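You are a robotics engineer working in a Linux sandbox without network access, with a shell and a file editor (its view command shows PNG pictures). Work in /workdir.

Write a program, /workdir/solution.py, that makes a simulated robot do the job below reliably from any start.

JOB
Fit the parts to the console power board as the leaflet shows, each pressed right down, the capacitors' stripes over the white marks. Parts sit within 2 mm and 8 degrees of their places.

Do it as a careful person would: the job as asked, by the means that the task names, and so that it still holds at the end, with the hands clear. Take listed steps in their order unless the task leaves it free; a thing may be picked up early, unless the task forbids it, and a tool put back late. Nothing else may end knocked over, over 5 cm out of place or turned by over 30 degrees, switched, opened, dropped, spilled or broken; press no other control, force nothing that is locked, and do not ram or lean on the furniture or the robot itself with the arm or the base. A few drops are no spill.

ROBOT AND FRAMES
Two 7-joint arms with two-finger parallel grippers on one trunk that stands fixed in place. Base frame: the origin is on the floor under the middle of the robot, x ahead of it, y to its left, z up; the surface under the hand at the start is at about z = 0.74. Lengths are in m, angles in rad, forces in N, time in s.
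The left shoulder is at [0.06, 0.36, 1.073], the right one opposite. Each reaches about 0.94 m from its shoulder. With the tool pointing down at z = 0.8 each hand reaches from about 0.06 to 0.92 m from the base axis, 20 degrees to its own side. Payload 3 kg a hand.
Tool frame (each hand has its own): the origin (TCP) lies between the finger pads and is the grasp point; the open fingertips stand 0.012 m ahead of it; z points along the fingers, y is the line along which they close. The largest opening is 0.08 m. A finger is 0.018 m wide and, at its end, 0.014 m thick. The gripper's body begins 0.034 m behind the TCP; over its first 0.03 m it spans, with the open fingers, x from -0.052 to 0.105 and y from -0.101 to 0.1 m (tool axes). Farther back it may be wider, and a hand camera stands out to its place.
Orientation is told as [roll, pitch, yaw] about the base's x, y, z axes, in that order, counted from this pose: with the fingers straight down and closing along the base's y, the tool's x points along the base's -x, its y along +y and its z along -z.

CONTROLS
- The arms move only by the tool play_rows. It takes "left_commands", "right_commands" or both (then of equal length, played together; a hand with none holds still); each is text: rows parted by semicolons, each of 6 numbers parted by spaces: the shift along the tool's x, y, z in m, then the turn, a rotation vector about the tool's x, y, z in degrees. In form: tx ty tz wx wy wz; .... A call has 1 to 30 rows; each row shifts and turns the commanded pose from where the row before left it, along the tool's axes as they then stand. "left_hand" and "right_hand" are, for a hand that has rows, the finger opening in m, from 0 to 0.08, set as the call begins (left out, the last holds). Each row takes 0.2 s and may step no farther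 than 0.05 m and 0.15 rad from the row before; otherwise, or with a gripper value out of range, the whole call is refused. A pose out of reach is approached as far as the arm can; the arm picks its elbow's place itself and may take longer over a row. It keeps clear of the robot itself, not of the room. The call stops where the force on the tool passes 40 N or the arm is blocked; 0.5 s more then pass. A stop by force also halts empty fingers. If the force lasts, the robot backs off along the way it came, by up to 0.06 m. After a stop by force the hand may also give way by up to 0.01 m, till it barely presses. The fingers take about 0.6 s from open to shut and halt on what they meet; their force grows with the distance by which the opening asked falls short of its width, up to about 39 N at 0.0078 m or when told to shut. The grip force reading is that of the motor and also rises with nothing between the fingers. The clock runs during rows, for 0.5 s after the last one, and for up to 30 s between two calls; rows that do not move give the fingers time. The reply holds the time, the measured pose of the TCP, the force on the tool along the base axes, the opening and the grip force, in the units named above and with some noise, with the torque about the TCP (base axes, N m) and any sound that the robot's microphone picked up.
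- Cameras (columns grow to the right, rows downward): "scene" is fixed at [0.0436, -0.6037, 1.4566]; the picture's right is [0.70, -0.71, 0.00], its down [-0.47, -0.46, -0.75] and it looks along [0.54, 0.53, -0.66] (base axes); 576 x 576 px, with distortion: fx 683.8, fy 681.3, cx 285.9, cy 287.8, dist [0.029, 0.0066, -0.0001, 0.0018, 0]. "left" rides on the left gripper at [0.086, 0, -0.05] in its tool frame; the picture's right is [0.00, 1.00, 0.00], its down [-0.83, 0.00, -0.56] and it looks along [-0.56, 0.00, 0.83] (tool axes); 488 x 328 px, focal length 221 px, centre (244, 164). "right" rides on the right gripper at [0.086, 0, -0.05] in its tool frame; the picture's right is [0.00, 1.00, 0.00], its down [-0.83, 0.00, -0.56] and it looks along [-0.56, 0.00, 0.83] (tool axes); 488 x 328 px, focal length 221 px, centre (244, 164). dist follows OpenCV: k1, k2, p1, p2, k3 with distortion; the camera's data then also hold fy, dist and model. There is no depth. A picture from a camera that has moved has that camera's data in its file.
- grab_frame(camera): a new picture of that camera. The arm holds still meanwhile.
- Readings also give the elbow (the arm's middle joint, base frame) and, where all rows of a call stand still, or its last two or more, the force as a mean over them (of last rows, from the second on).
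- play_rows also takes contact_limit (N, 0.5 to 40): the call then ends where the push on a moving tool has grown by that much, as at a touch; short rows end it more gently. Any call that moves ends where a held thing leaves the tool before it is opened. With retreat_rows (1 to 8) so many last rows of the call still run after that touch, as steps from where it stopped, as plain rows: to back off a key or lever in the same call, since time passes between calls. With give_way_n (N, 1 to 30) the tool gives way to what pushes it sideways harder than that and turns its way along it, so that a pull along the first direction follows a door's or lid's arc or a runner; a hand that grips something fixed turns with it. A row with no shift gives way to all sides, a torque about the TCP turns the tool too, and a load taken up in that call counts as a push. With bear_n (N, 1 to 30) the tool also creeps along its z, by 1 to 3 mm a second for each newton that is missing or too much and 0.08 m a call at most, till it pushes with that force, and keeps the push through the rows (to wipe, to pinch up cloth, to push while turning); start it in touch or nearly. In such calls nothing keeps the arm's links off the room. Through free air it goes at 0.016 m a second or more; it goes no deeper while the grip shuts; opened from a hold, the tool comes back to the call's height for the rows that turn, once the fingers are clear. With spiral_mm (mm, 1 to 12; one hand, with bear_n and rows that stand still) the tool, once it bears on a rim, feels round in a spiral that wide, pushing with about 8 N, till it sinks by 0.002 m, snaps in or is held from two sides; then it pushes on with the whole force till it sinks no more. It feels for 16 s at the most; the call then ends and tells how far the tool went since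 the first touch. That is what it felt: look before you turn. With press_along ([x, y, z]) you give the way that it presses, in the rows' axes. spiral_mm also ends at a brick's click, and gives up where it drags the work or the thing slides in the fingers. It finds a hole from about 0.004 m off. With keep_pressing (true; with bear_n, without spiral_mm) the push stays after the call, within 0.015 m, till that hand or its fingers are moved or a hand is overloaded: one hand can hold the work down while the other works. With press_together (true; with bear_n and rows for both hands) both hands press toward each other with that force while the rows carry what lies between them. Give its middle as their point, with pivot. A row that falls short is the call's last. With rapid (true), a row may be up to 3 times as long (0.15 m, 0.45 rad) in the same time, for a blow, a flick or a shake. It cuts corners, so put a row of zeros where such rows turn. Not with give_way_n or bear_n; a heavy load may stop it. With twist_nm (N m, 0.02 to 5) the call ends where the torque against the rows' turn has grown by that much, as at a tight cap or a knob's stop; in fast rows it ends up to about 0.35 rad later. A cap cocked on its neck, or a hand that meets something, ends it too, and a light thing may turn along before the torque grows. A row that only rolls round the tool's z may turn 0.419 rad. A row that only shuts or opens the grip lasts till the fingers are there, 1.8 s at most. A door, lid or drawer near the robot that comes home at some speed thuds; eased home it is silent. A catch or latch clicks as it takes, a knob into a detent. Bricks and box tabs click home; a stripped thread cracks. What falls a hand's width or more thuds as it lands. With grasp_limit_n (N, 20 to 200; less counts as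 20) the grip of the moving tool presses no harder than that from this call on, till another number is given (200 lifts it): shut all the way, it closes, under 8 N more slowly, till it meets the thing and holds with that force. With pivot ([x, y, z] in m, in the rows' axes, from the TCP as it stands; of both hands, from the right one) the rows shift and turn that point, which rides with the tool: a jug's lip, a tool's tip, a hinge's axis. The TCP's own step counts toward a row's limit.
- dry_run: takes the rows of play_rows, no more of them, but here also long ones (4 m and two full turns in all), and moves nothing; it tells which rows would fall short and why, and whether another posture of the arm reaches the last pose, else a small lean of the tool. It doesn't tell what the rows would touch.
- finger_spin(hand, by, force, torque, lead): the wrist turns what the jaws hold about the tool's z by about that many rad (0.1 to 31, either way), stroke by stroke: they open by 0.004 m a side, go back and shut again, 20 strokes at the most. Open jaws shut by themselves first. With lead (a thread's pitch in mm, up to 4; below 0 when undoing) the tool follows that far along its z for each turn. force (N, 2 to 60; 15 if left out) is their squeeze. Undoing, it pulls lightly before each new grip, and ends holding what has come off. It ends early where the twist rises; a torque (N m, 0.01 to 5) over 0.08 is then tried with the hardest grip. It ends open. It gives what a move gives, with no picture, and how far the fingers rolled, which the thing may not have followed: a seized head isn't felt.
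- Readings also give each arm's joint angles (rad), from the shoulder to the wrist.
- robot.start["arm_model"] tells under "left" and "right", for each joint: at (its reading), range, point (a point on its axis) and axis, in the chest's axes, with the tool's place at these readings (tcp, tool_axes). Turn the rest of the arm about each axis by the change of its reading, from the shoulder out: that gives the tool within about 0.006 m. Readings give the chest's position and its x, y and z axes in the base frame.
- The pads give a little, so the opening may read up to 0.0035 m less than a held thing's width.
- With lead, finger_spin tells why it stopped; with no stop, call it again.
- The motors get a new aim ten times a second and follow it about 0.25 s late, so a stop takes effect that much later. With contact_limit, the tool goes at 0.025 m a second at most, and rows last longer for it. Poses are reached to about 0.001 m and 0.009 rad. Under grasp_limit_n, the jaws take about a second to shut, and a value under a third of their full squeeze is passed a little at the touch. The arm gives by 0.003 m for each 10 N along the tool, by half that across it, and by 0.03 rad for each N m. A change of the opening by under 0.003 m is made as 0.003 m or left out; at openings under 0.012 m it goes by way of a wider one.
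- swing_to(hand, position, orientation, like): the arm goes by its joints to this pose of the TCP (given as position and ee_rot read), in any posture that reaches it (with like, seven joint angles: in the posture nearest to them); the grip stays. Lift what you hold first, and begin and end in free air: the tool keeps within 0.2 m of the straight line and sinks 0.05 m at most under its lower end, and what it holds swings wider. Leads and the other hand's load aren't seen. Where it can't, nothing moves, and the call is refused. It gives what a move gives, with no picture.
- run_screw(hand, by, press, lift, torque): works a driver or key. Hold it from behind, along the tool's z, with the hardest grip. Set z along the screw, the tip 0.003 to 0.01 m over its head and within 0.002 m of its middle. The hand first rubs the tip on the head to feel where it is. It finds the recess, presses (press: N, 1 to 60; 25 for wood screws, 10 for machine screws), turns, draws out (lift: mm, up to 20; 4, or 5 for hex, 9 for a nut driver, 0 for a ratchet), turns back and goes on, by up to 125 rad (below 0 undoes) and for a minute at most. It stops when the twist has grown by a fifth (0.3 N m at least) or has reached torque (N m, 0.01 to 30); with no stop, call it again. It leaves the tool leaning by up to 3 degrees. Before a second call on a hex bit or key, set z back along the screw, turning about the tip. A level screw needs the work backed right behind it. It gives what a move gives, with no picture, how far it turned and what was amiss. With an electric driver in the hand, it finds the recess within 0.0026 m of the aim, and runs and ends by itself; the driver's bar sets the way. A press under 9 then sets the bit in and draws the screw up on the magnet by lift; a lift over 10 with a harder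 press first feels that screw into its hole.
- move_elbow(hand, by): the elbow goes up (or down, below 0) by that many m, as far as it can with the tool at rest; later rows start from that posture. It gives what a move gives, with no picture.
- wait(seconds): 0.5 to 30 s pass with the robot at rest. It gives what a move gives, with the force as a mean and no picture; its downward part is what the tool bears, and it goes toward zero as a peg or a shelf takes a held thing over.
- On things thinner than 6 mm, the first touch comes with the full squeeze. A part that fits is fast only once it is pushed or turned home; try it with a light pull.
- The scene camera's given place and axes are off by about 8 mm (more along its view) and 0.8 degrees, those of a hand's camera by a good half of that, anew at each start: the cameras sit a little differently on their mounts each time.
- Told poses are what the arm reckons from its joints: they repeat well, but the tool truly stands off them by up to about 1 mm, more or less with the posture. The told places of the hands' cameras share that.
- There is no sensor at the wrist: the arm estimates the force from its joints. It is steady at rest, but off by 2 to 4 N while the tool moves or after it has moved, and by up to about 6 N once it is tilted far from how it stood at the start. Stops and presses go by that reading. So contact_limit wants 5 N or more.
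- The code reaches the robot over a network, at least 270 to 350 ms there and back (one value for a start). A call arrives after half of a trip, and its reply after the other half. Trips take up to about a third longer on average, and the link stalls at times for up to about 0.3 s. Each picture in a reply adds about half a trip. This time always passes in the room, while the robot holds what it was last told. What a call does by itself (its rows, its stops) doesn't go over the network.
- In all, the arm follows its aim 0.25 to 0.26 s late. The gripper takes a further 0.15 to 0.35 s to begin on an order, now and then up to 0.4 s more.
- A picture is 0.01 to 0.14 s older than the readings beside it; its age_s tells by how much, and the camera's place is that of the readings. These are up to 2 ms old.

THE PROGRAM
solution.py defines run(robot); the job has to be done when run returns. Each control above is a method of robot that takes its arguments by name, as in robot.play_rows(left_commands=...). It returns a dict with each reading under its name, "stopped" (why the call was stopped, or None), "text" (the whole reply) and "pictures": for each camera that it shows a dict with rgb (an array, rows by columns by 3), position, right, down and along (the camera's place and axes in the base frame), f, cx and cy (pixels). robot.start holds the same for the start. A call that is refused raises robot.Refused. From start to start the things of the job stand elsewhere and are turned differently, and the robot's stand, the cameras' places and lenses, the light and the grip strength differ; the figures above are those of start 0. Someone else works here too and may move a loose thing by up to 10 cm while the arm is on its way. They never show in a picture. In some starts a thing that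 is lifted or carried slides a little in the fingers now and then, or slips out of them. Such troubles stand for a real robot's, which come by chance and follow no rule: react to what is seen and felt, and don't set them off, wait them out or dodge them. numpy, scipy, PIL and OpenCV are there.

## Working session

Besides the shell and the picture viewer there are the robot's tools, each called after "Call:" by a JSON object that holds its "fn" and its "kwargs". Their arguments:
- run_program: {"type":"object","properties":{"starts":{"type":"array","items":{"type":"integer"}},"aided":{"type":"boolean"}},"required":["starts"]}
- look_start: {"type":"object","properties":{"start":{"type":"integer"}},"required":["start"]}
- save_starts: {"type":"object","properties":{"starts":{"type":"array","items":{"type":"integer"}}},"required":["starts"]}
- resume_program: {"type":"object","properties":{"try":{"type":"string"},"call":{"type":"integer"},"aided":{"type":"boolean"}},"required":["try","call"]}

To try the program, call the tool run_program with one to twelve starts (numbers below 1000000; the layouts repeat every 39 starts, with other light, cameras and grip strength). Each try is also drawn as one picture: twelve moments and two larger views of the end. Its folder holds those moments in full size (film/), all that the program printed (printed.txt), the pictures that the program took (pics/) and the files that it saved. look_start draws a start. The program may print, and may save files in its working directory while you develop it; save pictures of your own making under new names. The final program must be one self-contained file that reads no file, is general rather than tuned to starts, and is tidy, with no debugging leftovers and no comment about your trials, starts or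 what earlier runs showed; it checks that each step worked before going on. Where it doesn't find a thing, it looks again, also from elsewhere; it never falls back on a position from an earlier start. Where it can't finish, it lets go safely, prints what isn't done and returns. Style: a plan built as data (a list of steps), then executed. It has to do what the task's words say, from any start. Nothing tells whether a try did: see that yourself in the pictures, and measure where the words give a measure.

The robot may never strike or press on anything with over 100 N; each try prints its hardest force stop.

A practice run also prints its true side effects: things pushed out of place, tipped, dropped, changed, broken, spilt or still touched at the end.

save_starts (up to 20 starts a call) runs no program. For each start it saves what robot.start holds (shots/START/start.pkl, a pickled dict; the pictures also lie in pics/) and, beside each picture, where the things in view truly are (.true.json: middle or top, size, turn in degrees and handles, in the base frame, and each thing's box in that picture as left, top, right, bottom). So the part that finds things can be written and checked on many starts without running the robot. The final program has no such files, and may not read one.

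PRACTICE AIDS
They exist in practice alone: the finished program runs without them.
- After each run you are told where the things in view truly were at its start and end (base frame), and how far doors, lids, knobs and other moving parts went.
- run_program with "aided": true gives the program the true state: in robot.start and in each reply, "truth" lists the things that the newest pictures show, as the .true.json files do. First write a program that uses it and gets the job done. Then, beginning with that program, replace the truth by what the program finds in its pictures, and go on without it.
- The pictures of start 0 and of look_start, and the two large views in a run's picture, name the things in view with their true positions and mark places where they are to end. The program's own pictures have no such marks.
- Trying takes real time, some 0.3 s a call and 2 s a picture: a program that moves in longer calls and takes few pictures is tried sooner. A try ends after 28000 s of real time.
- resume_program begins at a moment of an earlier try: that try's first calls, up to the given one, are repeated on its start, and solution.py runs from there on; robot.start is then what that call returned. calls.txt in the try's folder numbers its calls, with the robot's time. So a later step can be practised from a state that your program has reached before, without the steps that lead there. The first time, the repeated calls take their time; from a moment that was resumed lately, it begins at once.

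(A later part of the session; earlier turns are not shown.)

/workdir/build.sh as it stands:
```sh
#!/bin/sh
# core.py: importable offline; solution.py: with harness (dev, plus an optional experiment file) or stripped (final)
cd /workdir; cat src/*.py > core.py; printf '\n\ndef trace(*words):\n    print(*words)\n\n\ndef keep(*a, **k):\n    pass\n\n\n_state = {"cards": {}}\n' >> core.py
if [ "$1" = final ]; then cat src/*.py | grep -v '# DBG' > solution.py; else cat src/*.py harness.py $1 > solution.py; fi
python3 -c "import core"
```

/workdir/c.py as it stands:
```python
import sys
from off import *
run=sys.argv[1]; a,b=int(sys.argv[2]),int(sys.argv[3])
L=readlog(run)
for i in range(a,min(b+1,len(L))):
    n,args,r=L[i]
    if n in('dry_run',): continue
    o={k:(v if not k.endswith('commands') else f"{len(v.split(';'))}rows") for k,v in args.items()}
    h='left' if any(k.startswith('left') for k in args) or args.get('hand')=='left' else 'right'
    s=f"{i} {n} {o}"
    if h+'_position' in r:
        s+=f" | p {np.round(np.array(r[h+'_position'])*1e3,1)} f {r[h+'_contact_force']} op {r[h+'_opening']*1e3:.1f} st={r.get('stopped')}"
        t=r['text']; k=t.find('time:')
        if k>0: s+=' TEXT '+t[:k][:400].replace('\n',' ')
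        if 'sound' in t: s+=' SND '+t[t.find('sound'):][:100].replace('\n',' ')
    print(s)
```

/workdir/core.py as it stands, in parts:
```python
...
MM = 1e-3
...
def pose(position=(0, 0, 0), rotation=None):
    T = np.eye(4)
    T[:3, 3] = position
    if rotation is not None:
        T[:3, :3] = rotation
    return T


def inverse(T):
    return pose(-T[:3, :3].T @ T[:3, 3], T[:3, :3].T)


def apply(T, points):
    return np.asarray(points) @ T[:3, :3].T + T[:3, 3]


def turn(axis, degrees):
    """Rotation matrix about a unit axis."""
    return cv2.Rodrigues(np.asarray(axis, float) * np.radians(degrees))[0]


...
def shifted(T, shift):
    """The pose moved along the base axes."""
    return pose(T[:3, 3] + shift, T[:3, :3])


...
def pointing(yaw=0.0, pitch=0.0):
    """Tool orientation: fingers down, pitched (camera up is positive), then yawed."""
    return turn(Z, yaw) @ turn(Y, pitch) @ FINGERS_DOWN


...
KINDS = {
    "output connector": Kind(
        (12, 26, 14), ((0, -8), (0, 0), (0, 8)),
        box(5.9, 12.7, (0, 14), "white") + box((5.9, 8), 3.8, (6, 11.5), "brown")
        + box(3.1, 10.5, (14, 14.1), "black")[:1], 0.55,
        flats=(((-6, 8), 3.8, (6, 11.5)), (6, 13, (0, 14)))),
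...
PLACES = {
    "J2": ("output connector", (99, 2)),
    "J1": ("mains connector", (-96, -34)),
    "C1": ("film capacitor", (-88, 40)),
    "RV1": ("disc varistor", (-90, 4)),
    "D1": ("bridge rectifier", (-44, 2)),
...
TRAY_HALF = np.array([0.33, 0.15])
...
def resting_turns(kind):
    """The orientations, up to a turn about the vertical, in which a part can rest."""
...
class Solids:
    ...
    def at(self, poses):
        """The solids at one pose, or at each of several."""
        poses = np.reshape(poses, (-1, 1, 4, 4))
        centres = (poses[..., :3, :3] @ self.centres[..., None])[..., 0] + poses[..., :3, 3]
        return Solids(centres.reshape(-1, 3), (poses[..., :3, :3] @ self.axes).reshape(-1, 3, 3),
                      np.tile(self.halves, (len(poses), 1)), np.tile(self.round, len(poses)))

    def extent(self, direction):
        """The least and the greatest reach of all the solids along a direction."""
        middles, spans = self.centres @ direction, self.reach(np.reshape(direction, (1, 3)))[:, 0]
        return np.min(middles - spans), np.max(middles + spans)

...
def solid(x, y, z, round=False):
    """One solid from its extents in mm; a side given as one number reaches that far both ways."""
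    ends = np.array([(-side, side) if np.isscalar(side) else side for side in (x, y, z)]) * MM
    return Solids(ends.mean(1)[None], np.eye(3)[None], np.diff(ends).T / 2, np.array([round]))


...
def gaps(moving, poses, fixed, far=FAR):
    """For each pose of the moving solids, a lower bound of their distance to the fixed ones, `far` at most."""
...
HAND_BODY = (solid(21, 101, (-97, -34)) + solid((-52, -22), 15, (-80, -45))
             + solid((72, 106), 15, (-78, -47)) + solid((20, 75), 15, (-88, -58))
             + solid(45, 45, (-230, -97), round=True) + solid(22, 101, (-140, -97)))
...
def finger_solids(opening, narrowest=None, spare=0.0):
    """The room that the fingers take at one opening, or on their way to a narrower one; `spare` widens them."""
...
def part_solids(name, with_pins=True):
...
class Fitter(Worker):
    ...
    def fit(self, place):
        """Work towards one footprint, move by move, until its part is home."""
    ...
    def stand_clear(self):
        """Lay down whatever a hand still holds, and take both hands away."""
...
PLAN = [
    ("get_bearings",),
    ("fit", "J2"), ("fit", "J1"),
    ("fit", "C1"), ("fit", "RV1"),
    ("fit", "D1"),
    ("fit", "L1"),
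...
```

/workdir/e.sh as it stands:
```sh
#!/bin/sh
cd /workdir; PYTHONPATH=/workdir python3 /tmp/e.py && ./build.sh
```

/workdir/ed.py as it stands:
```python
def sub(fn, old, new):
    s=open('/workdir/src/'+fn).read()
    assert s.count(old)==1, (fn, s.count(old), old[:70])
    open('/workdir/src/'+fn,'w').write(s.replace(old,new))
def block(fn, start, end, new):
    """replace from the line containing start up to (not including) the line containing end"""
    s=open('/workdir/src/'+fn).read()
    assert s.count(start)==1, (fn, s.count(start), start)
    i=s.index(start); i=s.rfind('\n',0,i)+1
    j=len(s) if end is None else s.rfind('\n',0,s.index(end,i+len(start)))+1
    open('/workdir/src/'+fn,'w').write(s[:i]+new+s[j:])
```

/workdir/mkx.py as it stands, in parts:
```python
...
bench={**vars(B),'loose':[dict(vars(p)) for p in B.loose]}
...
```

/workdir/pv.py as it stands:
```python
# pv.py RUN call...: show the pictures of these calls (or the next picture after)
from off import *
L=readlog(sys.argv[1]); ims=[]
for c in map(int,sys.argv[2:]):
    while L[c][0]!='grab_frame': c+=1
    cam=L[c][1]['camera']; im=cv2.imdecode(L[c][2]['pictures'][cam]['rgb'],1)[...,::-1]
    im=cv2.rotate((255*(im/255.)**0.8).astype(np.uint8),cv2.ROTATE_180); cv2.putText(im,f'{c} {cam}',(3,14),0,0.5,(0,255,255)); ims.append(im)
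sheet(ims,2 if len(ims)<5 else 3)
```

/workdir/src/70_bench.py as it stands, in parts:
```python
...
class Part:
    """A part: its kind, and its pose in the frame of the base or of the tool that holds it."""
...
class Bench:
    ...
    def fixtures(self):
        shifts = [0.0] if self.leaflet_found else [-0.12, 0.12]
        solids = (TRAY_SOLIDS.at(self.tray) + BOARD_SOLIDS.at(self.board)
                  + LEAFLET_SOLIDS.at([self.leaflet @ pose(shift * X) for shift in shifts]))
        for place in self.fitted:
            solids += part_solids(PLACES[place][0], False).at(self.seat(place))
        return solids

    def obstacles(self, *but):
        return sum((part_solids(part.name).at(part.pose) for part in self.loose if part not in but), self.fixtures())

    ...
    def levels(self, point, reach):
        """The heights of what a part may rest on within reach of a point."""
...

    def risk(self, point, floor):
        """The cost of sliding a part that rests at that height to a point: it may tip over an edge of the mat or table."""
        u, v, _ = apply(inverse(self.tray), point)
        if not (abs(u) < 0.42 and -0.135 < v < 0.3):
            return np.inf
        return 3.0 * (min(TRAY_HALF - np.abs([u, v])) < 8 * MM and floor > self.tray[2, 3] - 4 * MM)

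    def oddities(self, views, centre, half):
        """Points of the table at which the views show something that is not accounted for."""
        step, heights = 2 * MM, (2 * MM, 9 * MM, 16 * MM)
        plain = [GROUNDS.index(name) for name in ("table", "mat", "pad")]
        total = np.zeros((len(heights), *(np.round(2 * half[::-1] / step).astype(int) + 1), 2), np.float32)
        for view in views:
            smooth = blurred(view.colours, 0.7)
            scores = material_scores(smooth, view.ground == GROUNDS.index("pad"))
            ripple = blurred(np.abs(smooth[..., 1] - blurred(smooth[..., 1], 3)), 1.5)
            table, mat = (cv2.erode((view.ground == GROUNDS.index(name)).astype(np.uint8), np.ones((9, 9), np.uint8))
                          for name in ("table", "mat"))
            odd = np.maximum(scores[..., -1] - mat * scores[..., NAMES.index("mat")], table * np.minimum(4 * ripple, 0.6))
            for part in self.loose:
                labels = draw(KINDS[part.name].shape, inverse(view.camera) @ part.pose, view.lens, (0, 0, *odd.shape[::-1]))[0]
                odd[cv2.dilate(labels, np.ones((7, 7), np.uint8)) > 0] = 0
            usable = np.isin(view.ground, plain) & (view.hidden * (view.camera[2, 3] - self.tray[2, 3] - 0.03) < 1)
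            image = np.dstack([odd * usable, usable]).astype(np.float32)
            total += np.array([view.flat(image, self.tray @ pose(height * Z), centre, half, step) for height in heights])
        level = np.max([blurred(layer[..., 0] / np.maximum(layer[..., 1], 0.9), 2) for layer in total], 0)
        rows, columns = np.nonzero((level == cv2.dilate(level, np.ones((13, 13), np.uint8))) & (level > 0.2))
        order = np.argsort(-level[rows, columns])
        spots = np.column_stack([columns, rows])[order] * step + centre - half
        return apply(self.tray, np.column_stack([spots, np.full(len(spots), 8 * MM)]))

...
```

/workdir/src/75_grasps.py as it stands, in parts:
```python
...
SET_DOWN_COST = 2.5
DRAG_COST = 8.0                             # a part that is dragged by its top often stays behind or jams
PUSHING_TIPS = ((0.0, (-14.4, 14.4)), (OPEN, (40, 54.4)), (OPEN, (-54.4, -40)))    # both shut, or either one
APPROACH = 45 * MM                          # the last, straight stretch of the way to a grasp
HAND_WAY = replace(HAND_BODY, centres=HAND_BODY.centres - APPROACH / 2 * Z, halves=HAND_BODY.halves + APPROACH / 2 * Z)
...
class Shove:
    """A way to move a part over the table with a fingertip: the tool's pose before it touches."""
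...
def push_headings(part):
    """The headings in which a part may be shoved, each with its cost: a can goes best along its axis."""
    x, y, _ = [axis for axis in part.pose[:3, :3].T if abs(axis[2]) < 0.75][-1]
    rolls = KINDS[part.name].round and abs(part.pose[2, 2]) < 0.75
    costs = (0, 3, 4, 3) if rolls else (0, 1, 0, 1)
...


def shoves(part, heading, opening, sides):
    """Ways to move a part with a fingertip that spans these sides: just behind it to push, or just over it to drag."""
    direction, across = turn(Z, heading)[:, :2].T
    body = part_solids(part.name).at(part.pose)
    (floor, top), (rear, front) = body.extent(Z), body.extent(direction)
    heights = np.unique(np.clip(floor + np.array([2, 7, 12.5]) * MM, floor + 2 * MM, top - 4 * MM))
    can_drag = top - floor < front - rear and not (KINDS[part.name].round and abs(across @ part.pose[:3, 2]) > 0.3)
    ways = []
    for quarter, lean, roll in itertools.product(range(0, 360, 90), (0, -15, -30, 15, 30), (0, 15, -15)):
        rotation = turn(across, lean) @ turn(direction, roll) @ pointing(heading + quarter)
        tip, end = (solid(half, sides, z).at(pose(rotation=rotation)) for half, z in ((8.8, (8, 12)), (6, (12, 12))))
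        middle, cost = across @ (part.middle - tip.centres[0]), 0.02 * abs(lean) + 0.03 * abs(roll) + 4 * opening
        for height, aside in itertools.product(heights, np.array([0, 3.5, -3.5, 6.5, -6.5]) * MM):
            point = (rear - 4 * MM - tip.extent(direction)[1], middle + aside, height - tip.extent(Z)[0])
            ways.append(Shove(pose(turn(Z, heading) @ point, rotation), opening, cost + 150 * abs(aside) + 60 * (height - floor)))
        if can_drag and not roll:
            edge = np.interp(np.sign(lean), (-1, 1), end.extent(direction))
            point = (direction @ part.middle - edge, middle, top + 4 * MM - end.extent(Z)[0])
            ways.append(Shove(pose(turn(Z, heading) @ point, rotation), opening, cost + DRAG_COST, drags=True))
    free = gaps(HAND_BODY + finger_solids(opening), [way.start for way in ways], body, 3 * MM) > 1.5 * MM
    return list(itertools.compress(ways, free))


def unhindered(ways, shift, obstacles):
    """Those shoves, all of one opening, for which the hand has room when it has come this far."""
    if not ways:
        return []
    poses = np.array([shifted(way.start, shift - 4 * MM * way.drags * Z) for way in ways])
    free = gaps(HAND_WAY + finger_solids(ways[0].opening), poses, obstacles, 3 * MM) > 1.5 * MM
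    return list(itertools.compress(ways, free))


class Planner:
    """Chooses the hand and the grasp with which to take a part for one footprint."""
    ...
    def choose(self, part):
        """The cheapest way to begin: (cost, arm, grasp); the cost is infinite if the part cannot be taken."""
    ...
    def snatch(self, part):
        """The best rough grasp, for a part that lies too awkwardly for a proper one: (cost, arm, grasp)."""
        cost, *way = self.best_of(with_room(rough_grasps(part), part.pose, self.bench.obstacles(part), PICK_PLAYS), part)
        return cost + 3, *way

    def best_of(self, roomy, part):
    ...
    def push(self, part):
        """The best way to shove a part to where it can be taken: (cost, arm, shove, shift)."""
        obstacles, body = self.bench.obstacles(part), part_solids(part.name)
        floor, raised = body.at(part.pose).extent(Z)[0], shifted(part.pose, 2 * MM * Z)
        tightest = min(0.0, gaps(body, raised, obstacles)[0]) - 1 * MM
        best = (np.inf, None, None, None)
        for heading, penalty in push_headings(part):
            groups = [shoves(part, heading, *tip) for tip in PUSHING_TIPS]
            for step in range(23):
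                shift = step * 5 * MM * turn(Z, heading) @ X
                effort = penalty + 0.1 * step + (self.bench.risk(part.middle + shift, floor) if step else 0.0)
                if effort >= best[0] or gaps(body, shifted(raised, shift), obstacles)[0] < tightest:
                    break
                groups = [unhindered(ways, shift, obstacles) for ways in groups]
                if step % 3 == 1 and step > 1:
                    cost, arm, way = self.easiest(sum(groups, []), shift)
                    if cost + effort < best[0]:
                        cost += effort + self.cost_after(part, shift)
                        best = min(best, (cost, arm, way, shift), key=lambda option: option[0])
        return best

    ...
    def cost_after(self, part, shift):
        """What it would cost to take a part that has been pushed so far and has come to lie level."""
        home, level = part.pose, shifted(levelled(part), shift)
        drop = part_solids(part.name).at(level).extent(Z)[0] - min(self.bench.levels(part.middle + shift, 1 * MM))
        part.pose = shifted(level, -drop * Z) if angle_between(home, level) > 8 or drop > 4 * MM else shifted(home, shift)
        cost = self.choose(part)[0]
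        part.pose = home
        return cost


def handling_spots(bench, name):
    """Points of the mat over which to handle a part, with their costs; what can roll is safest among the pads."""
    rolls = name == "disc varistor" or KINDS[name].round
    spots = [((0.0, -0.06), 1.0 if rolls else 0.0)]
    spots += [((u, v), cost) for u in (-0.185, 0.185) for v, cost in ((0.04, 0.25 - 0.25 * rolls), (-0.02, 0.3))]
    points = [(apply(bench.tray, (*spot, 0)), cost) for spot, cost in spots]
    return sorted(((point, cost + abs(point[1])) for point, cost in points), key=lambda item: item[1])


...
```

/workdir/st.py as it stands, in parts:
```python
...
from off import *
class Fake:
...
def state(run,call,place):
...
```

```bash
cd /workdir && cut -c1-170 runs/024_start33/trace.txt | tail -42; python3 c.py 024_start33 0 50 | cut -c1-220
```

```text
[6 251s cpu1]   dry: (row 8: joint 5, 6 at its end (1 is at the shoulder); short by 0.011 m and 0.035 rad; another posture of the arm reaches the last pose)
[7 251s cpu1]   dry: (row 8: joint 5, 6 at its end (1 is at the shoulder); short by 0.014 m and 0.07 rad; another posture of the arm reaches the last pose)
[8 251s cpu1]   dry: (row 5: joint 5, 6 at its end (1 is at the shoulder); short by 0.017 m and 0.07 rad; another posture of the arm reaches the last pose)
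[9 251s cpu1]   dry: (row 8: joint 5, 6 at its end (1 is at the shoulder); short by 0.027 m and 0.122 rad; another posture of the arm reaches the last pose)
[10 251s cpu1]   dry: (row 7: joint 6, 7 at its end (1 is at the shoulder); short by 0.011 m and 0.087 rad; another posture of the arm reaches the last pose)
[11 251s cpu1]   dry: (row 7: joint 6, 7 at its end (1 is at the shoulder); short by 0.011 m and 0.087 rad; another posture of the arm reaches the last pose)
[12 251s cpu1]   dry: (row 10: joint 6, 7 at its end (1 is at the shoulder); short by 0.008 m and 0.087 rad; another posture of the arm reaches the last pose)
[13 251s cpu1]   dry: (row 5: joint 6, 7 at its end (1 is at the shoulder); short by 0.008 m and 0.087 rad; another posture of the arm reaches the last pose)
[14 251s cpu1]   dry: (row 9: joint 6, 7 at its end (1 is at the shoulder); short by 0.007 m and 0.07 rad; another posture of the arm reaches the last pose)
[15 251s cpu1]   dry: (row 5: joint 5, 6 at its end (1 is at the shoulder); short by 0.025 m and 0.105 rad; another posture of the arm reaches the last pose)
[16 251s cpu1]   dry: (row 7: joint 5, 6 at its end (1 is at the shoulder); short by 0.012 m and 0.052 rad; another posture of the arm reaches the last pose)
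[17 251s cpu1]   dry: (row 8: joint 5, 6 at its end (1 is at the shoulder); short by 0.013 m and 0.087 rad; another posture of the arm reaches the last pose)
[18 251s cpu1]   dry: (row 4: joint 5, 6 at its end (1 is at the shoulder); short by 0.02 m and 0.07 rad; another posture of the arm reaches the last pose)
[19 251s cpu1]   dry: (row 7: joint 5, 6 at its end (1 is at the shoulder); short by 0.01 m and 0.052 rad; another posture of the arm reaches the last pose)
[20 251s cpu1]   dry: (row 7: joint 6, 7 at its end (1 is at the shoulder); short by 0.011 m and 0.087 rad; another posture of the arm reaches the last pose)
[21 251s cpu1]   dry: (row 4: joint 6, 7 at its end (1 is at the shoulder); short by 0.024 m and 0.209 rad; another posture of the arm reaches the last pose)
[22 251s cpu1]   dry: (row 6: joint 6, 7 at its end (1 is at the shoulder); short by 0.017 m and 0.209 rad; another posture of the arm reaches the last pose)
[23 251s cpu1]   dry: (row 5: joint 6, 7 at its end (1 is at the shoulder); short by 0.008 m and 0.087 rad; another posture of the arm reaches the last pose)
[24 251s cpu1]   dry: (row 5: joint 6, 7 at its end (1 is at the shoulder); short by 0.02 m and 0.192 rad; another posture of the arm reaches the last pose)
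[25 251s cpu1]   dry: (row 6: joint 5, 6 at its end (1 is at the shoulder); short by 0.033 m and 0.0 rad; another posture of the arm reaches the last pose)
[26 251s cpu1]   dry: (row 8: joint 5, 6 at its end (1 is at the shoulder); short by 0.006 m and 0.0 rad; another posture of the arm reaches the last pose)
[27 251s cpu1]   dry: (row 8: joint 5, 6 at its end (1 is at the shoulder); short by 0.034 m and 0.0 rad; another posture of the arm reaches the last pose)
[28 251s cpu1]   dry: (row 6: joint 5, 6 at its end (1 is at the shoulder); short by 0.035 m and 0.0 rad; another posture of the arm reaches the last pose)
[29 251s cpu1]   dry: (row 8: joint 5, 6 at its end (1 is at the shoulder); short by 0.035 m and 0.017 rad; another posture of the arm reaches the last pose)
[30 251s cpu1]   dry: (row 4: joint 6, 7 at its end (1 is at the shoulder); short by 0.01 m and 0.087 rad; another posture of the arm reaches the last pose)
[31 251s cpu1]   dry: (row 4: joint 6, 7 at its end (1 is at the shoulder); short by 0.024 m and 0.209 rad; another posture of the arm reaches the last pose)
[32 251s cpu1]   dry: (row 6: joint 6, 7 at its end (1 is at the shoulder); short by 0.017 m and 0.209 rad; another posture of the arm reaches the last pose)
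[33 251s cpu1]   dry: (row 5: joint 6, 7 at its end (1 is at the shoulder); short by 0.008 m and 0.087 rad; another posture of the arm reaches the last pose)
[34 251s cpu1]   dry: (row 5: joint 6, 7 at its end (1 is at the shoulder); short by 0.02 m and 0.192 rad; another posture of the arm reaches the last pose)
[35 251s cpu1]   dry: (row 5: joint 5, 6 at its end (1 is at the shoulder); short by 0.016 m and 0.105 rad; another posture of the arm reaches the last pose)
[36 251s cpu1]   dry: (row 7: joint 5, 6 at its end (1 is at the shoulder); short by 0.006 m and 0.052 rad; another posture of the arm reaches the last pose)
[37 251s cpu1]   dry: (row 8: joint 5, 6 at its end (1 is at the shoulder); short by 0.006 m and 0.052 rad; another posture of the arm reaches the last pose)
[38 251s cpu1]   dry: (row 4: joint 5, 6 at its end (1 is at the shoulder); short by 0.014 m and 0.052 rad; another posture of the arm reaches the last pose)
[39 251s cpu1]   dry: (row 7: joint 5, 6 at its end (1 is at the shoulder); short by 0.004 m and 0.017 rad; another posture of the arm reaches the last pose)
[40 251s cpu1]   dry: (row 7: joint 6, 7 at its end (1 is at the shoulder); short by 0.011 m and 0.087 rad; another posture of the arm reaches the last pose)
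[41 251s cpu1]   dry: (row 4: joint 6, 7 at its end (1 is at the shoulder); short by 0.024 m and 0.209 rad; another posture of the arm reaches the last pose)
[42 251s cpu2]   dry: (row 6: joint 6, 7 at its end (1 is at the shoulder); short by 0.017 m and 0.209 rad; another posture of the arm reaches the last pose)
[43 251s cpu2]   dry: (row 5: joint 6, 7 at its end (1 is at the shoulder); short by 0.008 m and 0.087 rad; another posture of the arm reaches the last pose)
[44 251s cpu2]   dry: (row 5: joint 6, 7 at its end (1 is at the shoulder); short by 0.02 m and 0.192 rad; another posture of the arm reaches the last pose)
[47 270s cpu2] joints [-0.08 -0.22 -0.12  2.48 -0.03  0.87 -0.18] [ 0.5  -0.45  1.01]
[47 270s cpu2] joints [-0.08 -0.22 -0.12  2.48 -0.03  0.87 -0.18] [ 0.5  -0.45  1.01]
[47 270s cpu2] end
0 start {} | p [414.3 -41.4 872.8] f [1.9, -0.3, -0.1] op 31.2 st=None
1 wait {'seconds': 0.5} | p [414.3 -41.4 872.7] f [1.9, -0.4, -0.1] op 31.2 st=None
2 wait {'seconds': 0.5} | p [414.3 -41.4 872.7] f [1.9, -0.5, -0.1] op 31.2 st=None
46 play_rows {'right_commands': '6rows'} | p [ 415.  -121.2  991.7] f [1.8, -0.4, -0.4] op 31.2 st=None
47 swing_to {'hand': 'right', 'position': [np.float64(0.5), np.float64(-0.45), np.float64(1.01)], 'orientation': [0, 0, 0], 'like': [np.float64(-0.07680206405061973), np.float64(-0.2194748442418475), np.float64(-0.122649
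```

```bash
cd /workdir && export OMP_NUM_THREADS=1 OPENBLAS_NUM_THREADS=1 && cat > /tmp/e.py <<'E'
from ed import *
sub('75_grasps.py', '''        return cost + 3, *way
''', '''        return cost + (1.8 if KINDS[part.name].round else 3.0), *way
''')
sub('75_grasps.py', '''DRAG_COST = 8.0                             # a part that is dragged by its top often stays behind or jams
''', '''DRAG_COST = 8.0                             # a part that is dragged by its top often stays behind or jams
STUCK_COST = 22.0                           # of a part that has to be shoved again before it can be taken
''')
sub('75_grasps.py', '''        floor, raised = body.at(part.pose).extent(Z)[0], shifted(part.pose, 2 * MM * Z)
        tightest = min(0.0, gaps(body, raised, obstacles)[0]) - 1 * MM
''', '''        raised = shifted(part.pose, 2 * MM * Z)
        tightest = min(0.0, gaps(body, raised, obstacles)[0]) - 1 * MM
''')
sub('75_grasps.py', '''(self.bench.risk(part.middle + shift, floor) if step else 0.0)''', '''(self.bench.risk(part, shift) if step else 0.0)''')
block('75_grasps.py', '''        cost = self.choose(part)[0]
        part.pose = home''', '''def handling_spots''', '''        cost = self.choose(part)[0]
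        if cost > self.detour + 3.5:
            room = gaps(solid(1, 1, (20, 60)), pose(part.middle), self.bench.obstacles(part), 0.08)[0]
            cost = min(cost, self.snatch(part)[0], STUCK_COST - 100 * room)
        part.pose = home
        return cost


''')
block('70_bench.py', '    def risk(self, point, floor):', '    def oddities(', '''    def risk(self, part, shift):
        """The cost of sliding a part that far: it may tip or roll over an edge of the mat or the table."""
        u, v, _ = apply(inverse(self.tray), part.middle + shift)
        if not (abs(u) < 0.42 and -0.135 < v < 0.3):
            return np.inf
        on_mat = part_solids(part.name).at(part.pose).extent(Z)[0] > self.tray[2, 3] - 4 * MM
        return 3.0 * (on_mat and min(TRAY_HALF - np.abs([u, v])) < (16 if KINDS[part.name].round else 8) * MM)

''')
E
./e.sh; cat t61.py; cat > t68.py <<'E'
# dead ends: random poses near the far edge; ideal pushes
import sys
from st import *
seed,n=int(sys.argv[1]),int(sys.argv[2]); places=sys.argv[3].split(',')
rng=np.random.default_rng(seed)
F,P,part=state('023_start68',504,'C6'); B=F.bench
def solve(P,part):
    steps=[]
    for _ in range(4):
        c,arm,g=P.choose(part); kind='g'
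        if c>P.detour+3.5:
            s=P.snatch(part)[0]
            if s<c: c,kind=s,'r'
            e,arm,way,shift=P.push(part)
            if e<c:
                steps.append(f"{'drag' if way.drags else 'push'}{np.round(apply(pose(rotation=B.tray[:3,:3].T),shift)[:2]*1e3)} {e:.1f}"); part.pose=shifted(part.pose,shift)
                drop=part_solids(part.name).at(part.pose).extent(Z)[0]-min(B.levels(part.middle,1*MM))
                if drop>4*MM: part.pose=shifted(part.pose,-drop*Z)
                continue
        return steps+[f'{kind} {c:.1f}']
    return steps+['...']
if seed==0: t=time.time(); print(solve(P,part),time.time()-t)
order=[p for s,*ps in PLAN for p in ps]
while n:
    place=rng.choice(places); name=PLACES[place][0]; B.fitted=order[:order.index(place)]; B.loose=[]
    kind=KINDS[name]; rests=resting_turns(kind); R=turn(Z,rng.uniform(0,360))@rests[rng.integers(len(rests))]
    if abs(R[2,2])>0.7: continue
    u,v=rng.uniform(-0.37,0.37),rng.uniform(0.11,0.2)
    if abs(u)<0.21 and v>0.165: continue
    pt=apply(B.tray,(u,v,0)); T=pose(pt-R@kind.middle,R)
    lv=B.levels(pt,0.1*MM); T=shifted(T,(max(lv)-part_solids(name).at(T).extent(Z)[0])*Z)
    if gaps(part_solids(name),shifted(T,0.5*MM*Z),B.fixtures())[0]<0 or max(lv)>B.tray[2,3]+0.001: continue
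    part=Part(name,T,share=1); B.loose=[part]; n-=1; t=time.time()
    ax=B.tray[:3,:3].T@T[:3,2]
    print(place,round(u*1e3),round(v*1e3),'top toward',round(np.degrees(np.arctan2(ax[1],ax[0]))),solve(Planner(B,F.arms,place,2.5),part),round(time.time()-t),flush=True)
E
(timeout 560 python3 t68.py 0 60 C6 > o1.txt 2>&1 &); timeout 560 python3 t68.py 1 60 C6 > o2.txt 2>&1; cat o1.txt o2.txt | grep -v "\['g [0-5]"
```

```text
# t61.py RUNPREFIX...: redo the choice between grasp, rough grasp and shove at the logged hard cases
from st import *
import glob,re
core.trace=lambda *a:0
for pre in sys.argv[1:]:
  for d in sorted(glob.glob(f'runs/{pre}*')):
    run=d[5:]; lines=open(d+'/trace.txt').read().split('\n'); n=0
    for i,l in enumerate(lines):
        if 'push would cost' in l:
            n+=1
            if n>9 and '67' in run: break
            call=int(l[1:].split()[0]); f=lines[i-2].split('] ')[1].split(); place=f[1]
            try: F,P,part=state(run,call,place)
            except Exception as e: print(run,call,repr(e)); continue
            if part is None: print(run,call,'none'); continue
            t0=time.time(); c=P.choose(part)[0]; s,a,g=P.snatch(part); p,arm,w,sh=P.push(part)
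            print(run,call,place,'old',f[2],lines[i-1].split('or ')[1].split()[0],l.split()[-1],'| new',round(c,1),round(s,1),g and round(abs(g.pose[2,1]),1),round(p,1),w and (arm.hand,'drag' if w.drags else 'push',w.opening,(sh*1e3).round()[:2].tolist()),f'{time.time()-t0:.0f}s',flush=True)
    spin 203 188 64 had 0 now 15
    ends 203 130 had 0 now 73
  review small capacitor [ 594.74 -213.22  747.81] [0.28 0.96 0.01] 100 0.23 False 15
['push[26. 43.] 9.4', 'push[49. 81.] 6.0', 'g 3.2'] 41.843348264694214
C6 31 137 top toward 41 ['r 9.1'] 23
C6 85 145 top toward -37 ['push[-79. -11.] 14.3', 'r 8.5'] 39
C6 -270 175 top toward -130 ['g 6.1'] 21
C6 -120 145 top toward -154 ['push[-85. -41.] 7.1', 'g 3.2'] 19
C6 -199 115 top toward 17 ['push[-48. -14.] 3.1', 'g 2.0'] 19
C6 59 137 top toward 123 ['r 8.4'] 14
C6 45 136 top toward -71 ['g 6.5'] 12
C6 113 135 top toward -139 ['r 7.9'] 30
C6 -88 149 top toward 41 ['push[20. -1.] 26.7', 'push[20. -1.] 26.6', 'push[20. -1.] 26.5', 'push[110.  -7.] 17.6', '...'] 94
C6 -136 126 top toward -146 ['r 6.8'] 21
C6 -231 171 top toward -155 ['push[-47.  17.] 11.9', 'g 5.9'] 15
C6 -249 171 top toward -91 ['push[-76.  79.] 7.6', 'g 0.8'] 21
C6 -301 162 top toward 14 ['r 8.4'] 10
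C6 149 136 top toward 41 ['r 8.2'] 28
C6 -18 149 top toward 117 ['push[ 47. -16.] 13.6', 'r 7.3'] 21
C6 -279 194 top toward -117 ['g 6.3'] 40
C6 -163 127 top toward 136 ['r 7.1'] 40
C6 -127 126 top toward -19 ['r 6.6'] 20
    spin 203 188 64 had 0 now 15
    ends 203 130 had 0 now 73
  review small capacitor [ 594.74 -213.22  747.81] [0.28 0.96 0.01] 100 0.23 False 15
C6 -263 195 top toward -86 ['push[-61.  52.] 5.6', 'g 0.8'] 26
C6 213 137 top toward -151 ['push[70. 38.] 6.2', 'g 0.9'] 22
C6 -219 134 top toward -125 ['g 6.6'] 16
C6 237 171 top toward 143 ['g 7.0'] 10
C6 226 197 top toward 167 ['g 8.0'] 7
C6 242 190 top toward 61 ['push[54. 96.] 7.4', 'g 4.3'] 28
C6 -292 167 top toward -176 ['push[-80.  -6.] 3.8', 'g 0.8'] 12
C6 32 128 top toward 22 ['r 6.9'] 11
C6 146 122 top toward 5 ['push[110.   9.] 4.3', 'g 1.2'] 15
C6 -160 138 top toward 163 ['r 7.3'] 31
C6 -73 137 top toward 144 ['r 8.5'] 25
C6 -80 131 top toward 158 ['r 7.1'] 15
C6 16 138 top toward -20 ['r 8.2'] 13
C6 -42 129 top toward -1 ['r 6.1'] 23
C6 75 136 top toward 40 ['r 7.8'] 26
C6 -184 117 top toward 12 ['push[-64. -13.] 3.7', 'g 2.7'] 17
C6 -253 196 top toward -27 ['push[-45.  23.] 3.4', 'g 1.1'] 7
C6 -174 136 top toward -176 ['r 6.7'] 34
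C6 -224 132 top toward -44 ['r 7.3'] 32
C6 231 193 top toward 28 ['r 8.2'] 13
C6 -43 150 top toward -31 ['push[-78. -20.] 13.1', 'r 7.3'] 43
C6 32 148 top toward 163 ['push[ 77. -23.] 9.7', 'push[ 77. -23.] 4.7', 'g 2.4'] 37
C6 231 198 top toward 70 ['r 8.1'] 18
C6 10 133 top toward -159 ['r 7.4'] 14
```

```bash
cd /workdir && export OMP_NUM_THREADS=1 OPENBLAS_NUM_THREADS=1 && sed -i "s/if n>9 and '67' in run: break/if n>2 and run[-2:] in ('67','68'): break/" t61.py && (timeout 570 python3 t61.py 020 019_start17 019_start22 019_start7 > o1.txt 2>&1 &); timeout 570 python3 t61.py 023 019_start19 019_start37 019_start24 019_start0 > o2.txt 2>&1; sleep 20; cat o1.txt o2.txt | cut -c1-150
```

```text
020_start43 518 C6 old 6.8 6.8 10.8 | new 6.8 inf None 10.8 ('right', 'push', 0.0, [-16.0, 12.0]) 13s
020_start47 540 C6 old inf 9.3 6.8 | new inf 7.8 1.0 8.4 ('right', 'push', 0.0, [16.0, -31.0]) 17s
020_start47 553 C6 old inf 7.9 8.2 | new inf 6.7 1.0 7.3 ('right', 'push', 0.0, [10.0, -18.0]) 27s
020_start47 761 none
020_start54 513 C6 old 7.2 7.2 6.8 | new 6.7 7.6 0.3 6.2 ('left', 'push', 0.08, [-16.0, 11.0]) 18s
020_start54 551 C6 old inf 8.6 inf | new inf 7.4 1.0 6.2 ('left', 'push', 0.0, [14.0, 64.0]) 18s
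020_start55 202 C1 old 9.5 7.6 5.5 | new 9.5 9.7 0.4 4.4 ('right', 'push', 0.08, [-12.0, -33.0]) 10s
020_start55 567 C6 old inf 7.8 inf | new inf 6.6 1.0 7.4 ('right', 'push', 0.0, [44.0, -101.0]) 32s
020_start59 299 L1 old inf 7.5 inf | new inf 9.6 1.0 10.3 ('left', 'push', 0.0, [9.0, 18.0]) 17s
020_start59 452 C4 old 6.2 6.2 2.5 | new 6.2 6.7 1.0 2.6 ('left', 'push', 0.08, [-34.0, 7.0]) 11s
020_start59 558 C6 old inf 8.1 4.4 | new inf 6.7 1.0 4.1 ('right', 'push', 0.0, [1.0, -95.0]) 12s
020_start64 444 C6 old inf 7.3 5.9 | new inf 6.1 1.0 5.9 ('right', 'push', 0.0, [-7.0, -19.0]) 19s
020_start65 290 L1 old inf 7.8 9.2 | new inf 9.6 0.9 8.9 ('left', 'push', 0.0, [-18.0, 8.0]) 13s
020_start67 483 C6 old inf inf inf | new inf inf None 10.7 ('left', 'drag', 0.08, [39.0, 70.0]) 10s
020_start67 494 C6 old inf inf 3.5 | new inf inf None 3.4 ('left', 'push', 0.08, [31.0, 57.0]) 8s
019_start17 633 C6 old inf 7.6 11.9 | new inf 6.4 1.0 7.1 ('left', 'push', 0.0, [-4.0, -20.0]) 22s
019_start22 203 C1 old 6.5 6.5 3.1 | new 6.2 9.7 0.3 3.0 ('right', 'push', 0.0, [-13.0, 15.0]) 8s
019_start22 532 C6 old inf 8.5 12.6 | new inf 7.3 1.0 8.4 ('left', 'push', 0.08, [-10.0, -17.0]) 34s
019_start7 210 C1 old inf 9.2 4.3 | new inf 10.1 0.1 4.4 ('right', 'push', 0.0, [19.0, 5.0]) 6s
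019_start7 227 C1 old inf inf inf | new inf inf None inf None 3s
019_start7 235 C1 old inf inf inf | new inf inf None inf None 3s
019_start7 241 C1 old inf inf inf | new inf inf None inf None 3s
019_start7 248 C1 old 7.3 7.3 inf | new 7.3 inf None inf None 3s
023_start104 291 L1 old inf 9.5 5.8 | new inf 9.5 0.9 5.8 ('left', 'push', 0.0, [-18.0, 8.0]) 12s
023_start104 307 L1 old 6.5 6.5 inf | new 6.5 9.9 0.4 10.5 ('left', 'push', 0.0, [8.0, 18.0]) 11s
023_start104 507 C6 old 6.2 6.2 4.3 | new 6.2 7.1 0.9 4.3 ('right', 'push', 0.0, [-17.0, 10.0]) 10s
023_start106 450 C6 old inf inf 3.3 | new inf inf None 3.3 ('left', 'push', 0.08, [32.0, 56.0]) 8s
023_start31 302 L1 old inf 9.4 inf | new inf 9.4 1.0 10.0 ('left', 'push', 0.08, [3.0, 20.0]) 16s
023_start34 433 L1 old inf 9.3 4.1 | new inf 9.3 1.0 4.1 ('left', 'push', 0.0, [-7.0, 19.0]) 12s
023_start34 450 L1 old 6.6 6.6 7.7 | new 6.6 8.0 0.2 7.7 ('left', 'push', 0.0, [19.0, 7.0]) 16s
023_start34 609 C4 old 6.2 6.2 1.8 | new 6.2 6.1 1.0 1.8 ('left', 'push', 0.08, [-11.0, -17.0]) 13s
023_start34 721 C6 old 6.3 6.3 2.2 | new 6.4 5.8 1.0 2.2 ('left', 'push', 0.0, [-0.0, -35.0]) 16s
023_start35 132 J1 old inf 9.0 5.7 | new inf 9.0 1.0 5.7 ('left', 'push', 0.0, [22.0, 77.0]) 11s
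023_start68 481 C6 old inf 7.8 7.7 | new inf 6.6 1.0 7.7 ('right', 'push', 0.0, [9.0, -64.0]) 31s
023_start68 504 C6 old inf inf inf | new inf inf None 9.4 ('right', 'push', 0.08, [43.0, -26.0]) 7s
019_start19 495 C4 old 6.8 6.8 3.2 | new 6.8 6.1 1.0 2.6 ('right', 'push', 0.0, [34.0, -9.0]) 11s
019_start19 513 C4 old 6.0 6.0 3.3 | new 6.0 7.4 1.0 2.5 ('right', 'push', 0.0, [19.0, -5.0]) 10s
019_start19 531 C4 old 6.2 6.2 3.8 | new 6.2 7.2 0.0 3.1 ('right', 'push', 0.08, [19.0, -5.0]) 9s
019_start19 595 C6 old 6.4 6.4 1.9 | new 6.4 5.9 1.0 1.9 ('left', 'push', 0.0, [-2.0, -50.0]) 13s
019_start37 455 C4 old 6.1 6.1 2.4 | new 6.1 6.3 1.0 2.1 ('left', 'push', 0.0, [50.0, -2.0]) 19s
019_start37 522 C6 old inf 7.6 3.4 | new inf 6.4 1.0 3.1 ('right', 'push', 0.0, [-8.0, -95.0]) 18s
019_start24 511 C6 old inf inf 4.2 | new inf inf None 4.3 ('left', 'push', 0.08, [-1.0, 80.0]) 10s
019_start24 534 C6 old inf inf 4.1 | new inf inf None 3.9 ('left', 'push', 0.08, [-0.0, 80.0]) 10s
019_start0 493 C6 old 7.0 7.0 4.6 | new 7.0 9.2 0.3 4.6 ('left', 'push', 0.08, [6.0, 95.0]) 9s
```

```bash
cd /workdir && export OMP_NUM_THREADS=1 OPENBLAS_NUM_THREADS=1 && cat t62.py; python3 pv.py 019_start7 207 210 224 227; python3 t62.py 019_start7 227 C1
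```

```text
from st import *
core.trace=lambda *a:0
a=sys.argv[1:]
for run,call,place in zip(a[::3],a[1::3],a[2::3]):
  F,P,part=state(run,int(call),place); B=F.bench; ob=B.obstacles(part)
  print('==',run,call,apply(inverse(B.tray),part.middle)*1e3,(inverse(B.tray)@part.pose)[:3,2],'leaflet',(inverse(B.tray)@B.leaflet)[:3,3]*1e3)
  body=part_solids(part.name); floor,raised=body.at(part.pose).extent(Z)[0],shifted(part.pose,2*MM*Z)
  for h,pen in push_headings(part)[:4]:
    d=turn(Z,h)@X
    print(round(h),pen,[round(float(gaps(body,shifted(raised,s*10*MM*d),ob)[0])*1e3) for s in range(0,11)])
    for k in PUSHING_TIPS:
        W=shoves(part,h,*k); out=[]
        for s in (0,.02,.05,.08):
            W=unhindered(W,s*d,ob); out.append((len(W),sum(w.drags for w in W)))
        print('    ',out,[round(P.cost_after(part,s*d),1) for s in (.02,.05,.08,.11)] if k[0]==0 else '')
  c,arm,w,sh=P.push(part)
  if w: print(c,w.drags,yaw_and_lean(w.start),w.opening,sh,[round(float(gaps(HAND_BODY+finger_solids(w.opening),w.start@pose(-b*Z),ob)[0])*1e3,1) for b in (0,.015,.03,.045,.06,.1)],F.route(arm,w.start@pose(-APPROACH*Z),w.opening) is not None)
  print([(p.name,(apply(inverse(B.tray),p.middle)*1e3).round()) for p in B.loose if np.linalg.norm(p.middle-part.middle)<.15])
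== 019_start7 227 [225.08 170.38  -3.17] [-0.97 -0.24 -0.01] leaflet [ -0.  161.9  -8. ]
104 0 [1, -7, -14, -14, -12, -9, -7, -7, -7, -7, -7]
     [(165, 0), (91, 0), (0, 0), (0, 0)] [np.float64(21.5), np.float64(20.9), np.float64(20.3), np.float64(20.3)]
     [(83, 0), (48, 0), (0, 0), (0, 0)] 
     [(53, 0), (30, 0), (0, 0), (0, 0)] 
194 0 [1, -4, -7, -7, -7, -7, -7, -7, -7, -7, -7]
     [(0, 0), (0, 0), (0, 0), (0, 0)] [np.float64(20.3), np.float64(20.3), np.float64(20.6), np.float64(20.9)]
     [(4, 0), (4, 0), (0, 0), (0, 0)] 
     [(5, 1), (4, 0), (0, 0), (0, 0)] 
284 0 [1, 1, 1, 1, 1, 1, 1, 1, 1, 1, 1]
     [(0, 0), (0, 0), (0, 0), (0, 0)] [np.float64(7.8), np.float64(1.6), np.float64(1.1), np.float64(1.1)]
     [(0, 0), (0, 0), (0, 0), (0, 0)] 
     [(0, 0), (0, 0), (0, 0), (0, 0)] 
374 0 [1, 0, -2, -4, -7, -7, -7, -7, -7, -7, -7]
     [(0, 0), (0, 0), (0, 0), (0, 0)] [np.float64(21.1), np.float64(20.3), np.float64(20.3), np.float64(20.3)]
     [(0, 0), (0, 0), (0, 0), (0, 0)] 
     [(1, 1), (0, 0), (0, 0), (0, 0)] 
[('large capacitor', array([281.,  66.,  11.])), ('small capacitor', array([185., 132.,   8.])), ('film capacitor', array([225., 170.,  -3.]))]
```

View /workdir/v/a.png

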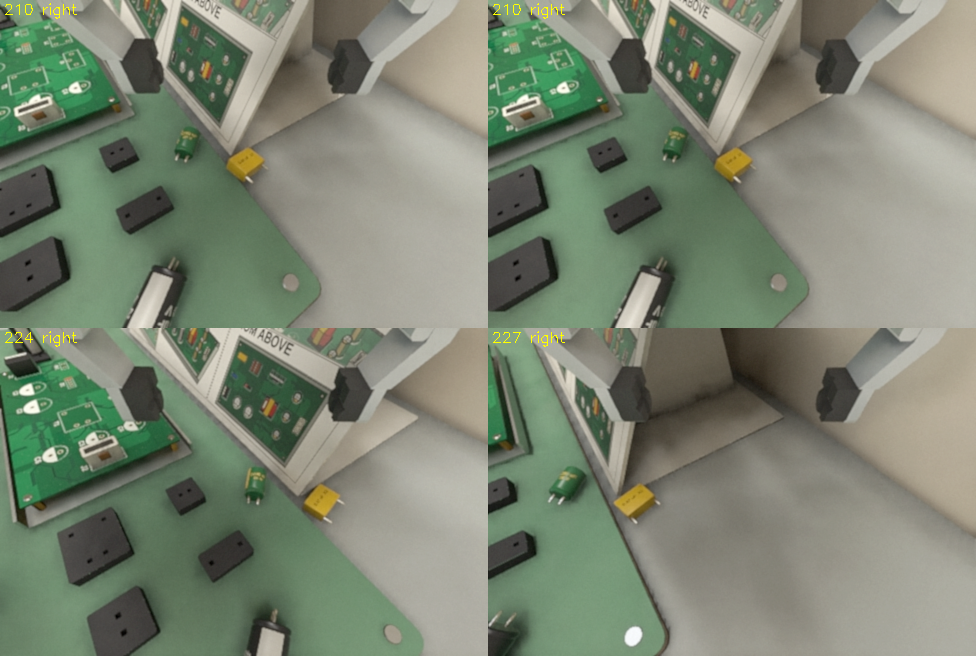

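```bash
cd /workdir && export OMP_NUM_THREADS=1 OPENBLAS_NUM_THREADS=1 && cat > /tmp/e.py <<'E'
from ed import *
block('75_grasps.py', 'def shoves(part, heading, opening, sides):', 'def unhindered(', '''def clear_of(part, ways):
    """Those shoves, all of one opening, that begin without touching the part."""
    hand, body = HAND_BODY + finger_solids(ways[0].opening), part_solids(part.name).at(part.pose)
    return list(itertools.compress(ways, gaps(hand, [way.start for way in ways], body, 3 * MM) > 1.5 * MM))


def pushes(part, heading, opening, sides):
    """Ways to set a fingertip that spans these sides just behind a part."""
    direction, across = turn(Z, heading)[:, :2].T
    body = part_solids(part.name).at(part.pose)
    (floor, top), rear = body.extent(Z), body.extent(direction)[0]
    heights = np.unique(np.clip(floor + np.array([2, 7, 12.5]) * MM, floor + 2 * MM, top - 4 * MM))
    ways = []
    for quarter, lean, roll in itertools.product(range(0, 360, 90), (0, -15, -30, 15, 30), (0, 15, -15)):
        rotation = turn(across, lean) @ turn(direction, roll) @ pointing(heading + quarter)
        tip = solid(8.8, sides, (8, 12)).at(pose(rotation=rotation))
        middle, cost = across @ (part.middle - tip.centres[0]), 0.02 * abs(lean) + 0.03 * abs(roll) + 4 * opening
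        for height, aside in itertools.product(heights, np.array([0, 3.5, -3.5, 6.5, -6.5]) * MM):
            point = (rear - 4 * MM - tip.extent(direction)[1], middle + aside, height - tip.extent(Z)[0])
            ways.append(Shove(pose(turn(Z, heading) @ point, rotation), opening, cost + 150 * abs(aside) + 60 * (height - floor)))
    return clear_of(part, ways)


def drags(part, opening, sides):
    """Ways to set a fingertip that spans these sides just over the middle of a part."""
    over, ways = np.r_[part.middle[:2], part_solids(part.name).at(part.pose).extent(Z)[1] + 4 * MM], []
    for yaw, pitch, roll in itertools.product(range(0, 360, 15), (0, 15, -15, 30, -30), (0, 12, -12)):
        rotation, end = pointing(yaw, pitch) @ turn(X, roll), solid(6, sides, (12, 12))
        lowest = rotation @ (end.centres[0] - np.sign(np.round(rotation[2], 3)) * end.halves[0])
        cost = DRAG_COST + 0.02 * abs(pitch) + 0.05 * abs(roll) + 4 * opening
        ways.append(Shove(pose(over - lowest, rotation), opening, cost, drags=True))
    return clear_of(part, ways)


def can_drag(part, heading):
    """Whether a part that is pulled by its top would slide, rather than roll or topple."""
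    direction, across = turn(Z, heading)[:, :2].T
    body = part_solids(part.name).at(part.pose)
    rolls = KINDS[part.name].round and abs(across @ part.pose[:3, 2]) > 0.3
    return np.ptp(body.extent(Z)) < np.ptp(body.extent(direction)) and not rolls


''')
sub('75_grasps.py', '''        best = (np.inf, None, None, None)
        for heading, penalty in push_headings(part):
            groups = [shoves(part, heading, *tip) for tip in PUSHING_TIPS]
''', '''        best, from_above = (np.inf, None, None, None), [drags(part, *tip) for tip in PUSHING_TIPS]
        for heading, penalty in push_headings(part):
            groups = [pushes(part, heading, *tip) for tip in PUSHING_TIPS] + from_above * int(can_drag(part, heading))
''')
sub('75_grasps.py', '''self.snatch(part)[0], STUCK_COST''', '''self.snatch(part)[0] + 1.5, STUCK_COST''')
E
./e.sh; (timeout 570 python3 t61.py 019_start7 020_start54 > o1.txt 2>&1 &); timeout 570 python3 t61.py 020_start67 023_start68 023_start106 > o2.txt 2>&1; sleep 20; cat o1.txt o2.txt | cut -c1-150
```

```text
019_start7 210 C1 old inf 9.2 4.3 | new inf 10.1 0.1 4.4 ('right', 'push', 0.0, [19.0, 5.0]) 7s
019_start7 227 C1 old inf inf inf | new inf inf None 11.1 ('right', 'drag', 0.0, [16.0, -63.0]) 6s
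019_start7 235 C1 old inf inf inf | new inf inf None 10.9 ('right', 'drag', 0.0, [16.0, -63.0]) 5s
019_start7 241 C1 old inf inf inf | new inf inf None 11.1 ('right', 'drag', 0.0, [16.0, -63.0]) 4s
019_start7 248 C1 old 7.3 7.3 inf | new 7.3 inf None 11.0 ('right', 'drag', 0.0, [13.0, -48.0]) 4s
019_start7 616 C6 old 8.4 8.4 10.6 | new 8.4 8.5 0.9 10.1 ('left', 'push', 0.0, [-5.0, 110.0]) 16s
019_start7 633 C6 old 8.8 8.8 10.5 | new 8.2 8.4 0.5 10.0 ('left', 'push', 0.0, [0.0, 110.0]) 18s

020_start67 483 C6 old inf inf inf | new inf inf None 10.7 ('left', 'drag', 0.08, [39.0, 70.0]) 12s
020_start67 494 C6 old inf inf 3.5 | new inf inf None 3.4 ('left', 'push', 0.08, [31.0, 57.0]) 10s
023_start68 481 C6 old inf 7.8 7.7 | new inf 6.6 1.0 7.7 ('right', 'push', 0.0, [9.0, -64.0]) 22s
023_start68 504 C6 old inf inf inf | new inf inf None 10.9 ('right', 'push', 0.08, [43.0, -26.0]) 7s
023_start106 450 C6 old inf inf 3.3 | new inf inf None 3.3 ('left', 'push', 0.08, [32.0, 56.0]) 6s
```

```bash
cd /workdir && export OMP_NUM_THREADS=1 OPENBLAS_NUM_THREADS=1 && cat > xb.py <<'E'
def experiment(fitter):
    place = next(p for s, *ps in PLAN for p in ps if p not in fitter.bench.fitted)
    fitter.fit(place)
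    fitter.stand_clear()
E
python3 mkx.py 019_start7 227 xb.py && ./build.sh xr.py
```

```text
(no output)
```

Call:
{"fn": "resume_program", "kwargs": {"try": "019_start7", "call": 227}}

```text
start 7: the program ran to its end; ended at 561 s after 68 calls; force stops 0; side effects: none; picture: runs/025_start7/film.png
truly, at the start (base frame, m): mains connector middle [0.554, 0.011, 0.757], turned 7.0 degrees; disc varistor middle [0.565, 0.23, 0.763], turned -90.0 degrees; film capacitor middle [0.788, -0.221, 0.75], turned -166.0 degrees; copper choke middle [0.484, 0.252, 0.758], turned 63.0 degrees; bridge rectifier middle [0.565, -0.15, 0.763], turned 90.0 degrees; large capacitor middle [0.644, 0.181, 0.772], turned 21.0 degrees; large capacitor middle [0.692, -0.268, 0.759], turned 129.0 degrees; transistor heat sink middle [0.469, -0.11, 0.755], turned -112.0 degrees; transformer middle [0.507, 0.099, 0.765], turned 41.0 degrees; small capacitor middle [0.748, 0.289, 0.756], turned 136.0 degrees; small capacitor middle [0.754, -0.177, 0.756], turned -45.0 degrees; small capacitor middle [0.523, 0.158, 0.756], turned -64.0 degrees; output connector middle [0.537, -0.24, 0.755], turned -93.0 degrees; green job tray middle [0.625, 0.01, 0.767], turned -90.0 degrees; console power board middle [0.665, 0.01, 0.757], turned -90.0 degrees; leaflet middle [0.88, 0.01, 0.873], turned -90.0 degrees
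truly, at the end (base frame, m): mains connector middle [0.631, 0.106, 0.771], turned -90.0 degrees; disc varistor middle [0.565, 0.23, 0.763], turned -90.0 degrees; film capacitor middle [0.705, 0.098, 0.772], turned -90.0 degrees; copper choke middle [0.484, 0.252, 0.758], turned 63.0 degrees; bridge rectifier middle [0.565, -0.15, 0.763], turned 90.0 degrees; large capacitor middle [0.645, 0.181, 0.772], turned 9.0 degrees; large capacitor middle [0.692, -0.268, 0.759], turned 129.0 degrees; transistor heat sink middle [0.469, -0.11, 0.754], turned -111.0 degrees; transformer middle [0.507, 0.099, 0.765], turned 41.0 degrees; small capacitor middle [0.748, 0.289, 0.756], turned 136.0 degrees; small capacitor middle [0.754, -0.177, 0.756], turned -45.0 degrees; small capacitor middle [0.523, 0.158, 0.756], turned -64.0 degrees; output connector middle [0.667, -0.09, 0.769], turned -90.0 degrees; white parts box inner wall middle [0.572, -0.7, 0.741], turned to 0.0 degrees (shut 90.0, open 0.0); white parts box wall top middle [0.572, -0.725, 0.741], turned to -0.0 degrees (shut 90.0, open 0.0); white parts box right front ear middle [0.463, -0.749, 0.741], turned to -0.0 degrees (shut 90.0, open 0.0)
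truly, parts that move: white parts box inner wall turns from 90 (shut) to 0 (open) degrees: 0 at the start, 0 to 0 on the way, 0 at the end; white parts box wall top turns from 90 (shut) to 0 (open) degrees: -0 at the start, -0 to -0 on the way, -0 at the end; white parts box right front ear turns from 90 (shut) to 0 (open) degrees: -0 at the start, -0 to -0 on the way, -0 at the end
```

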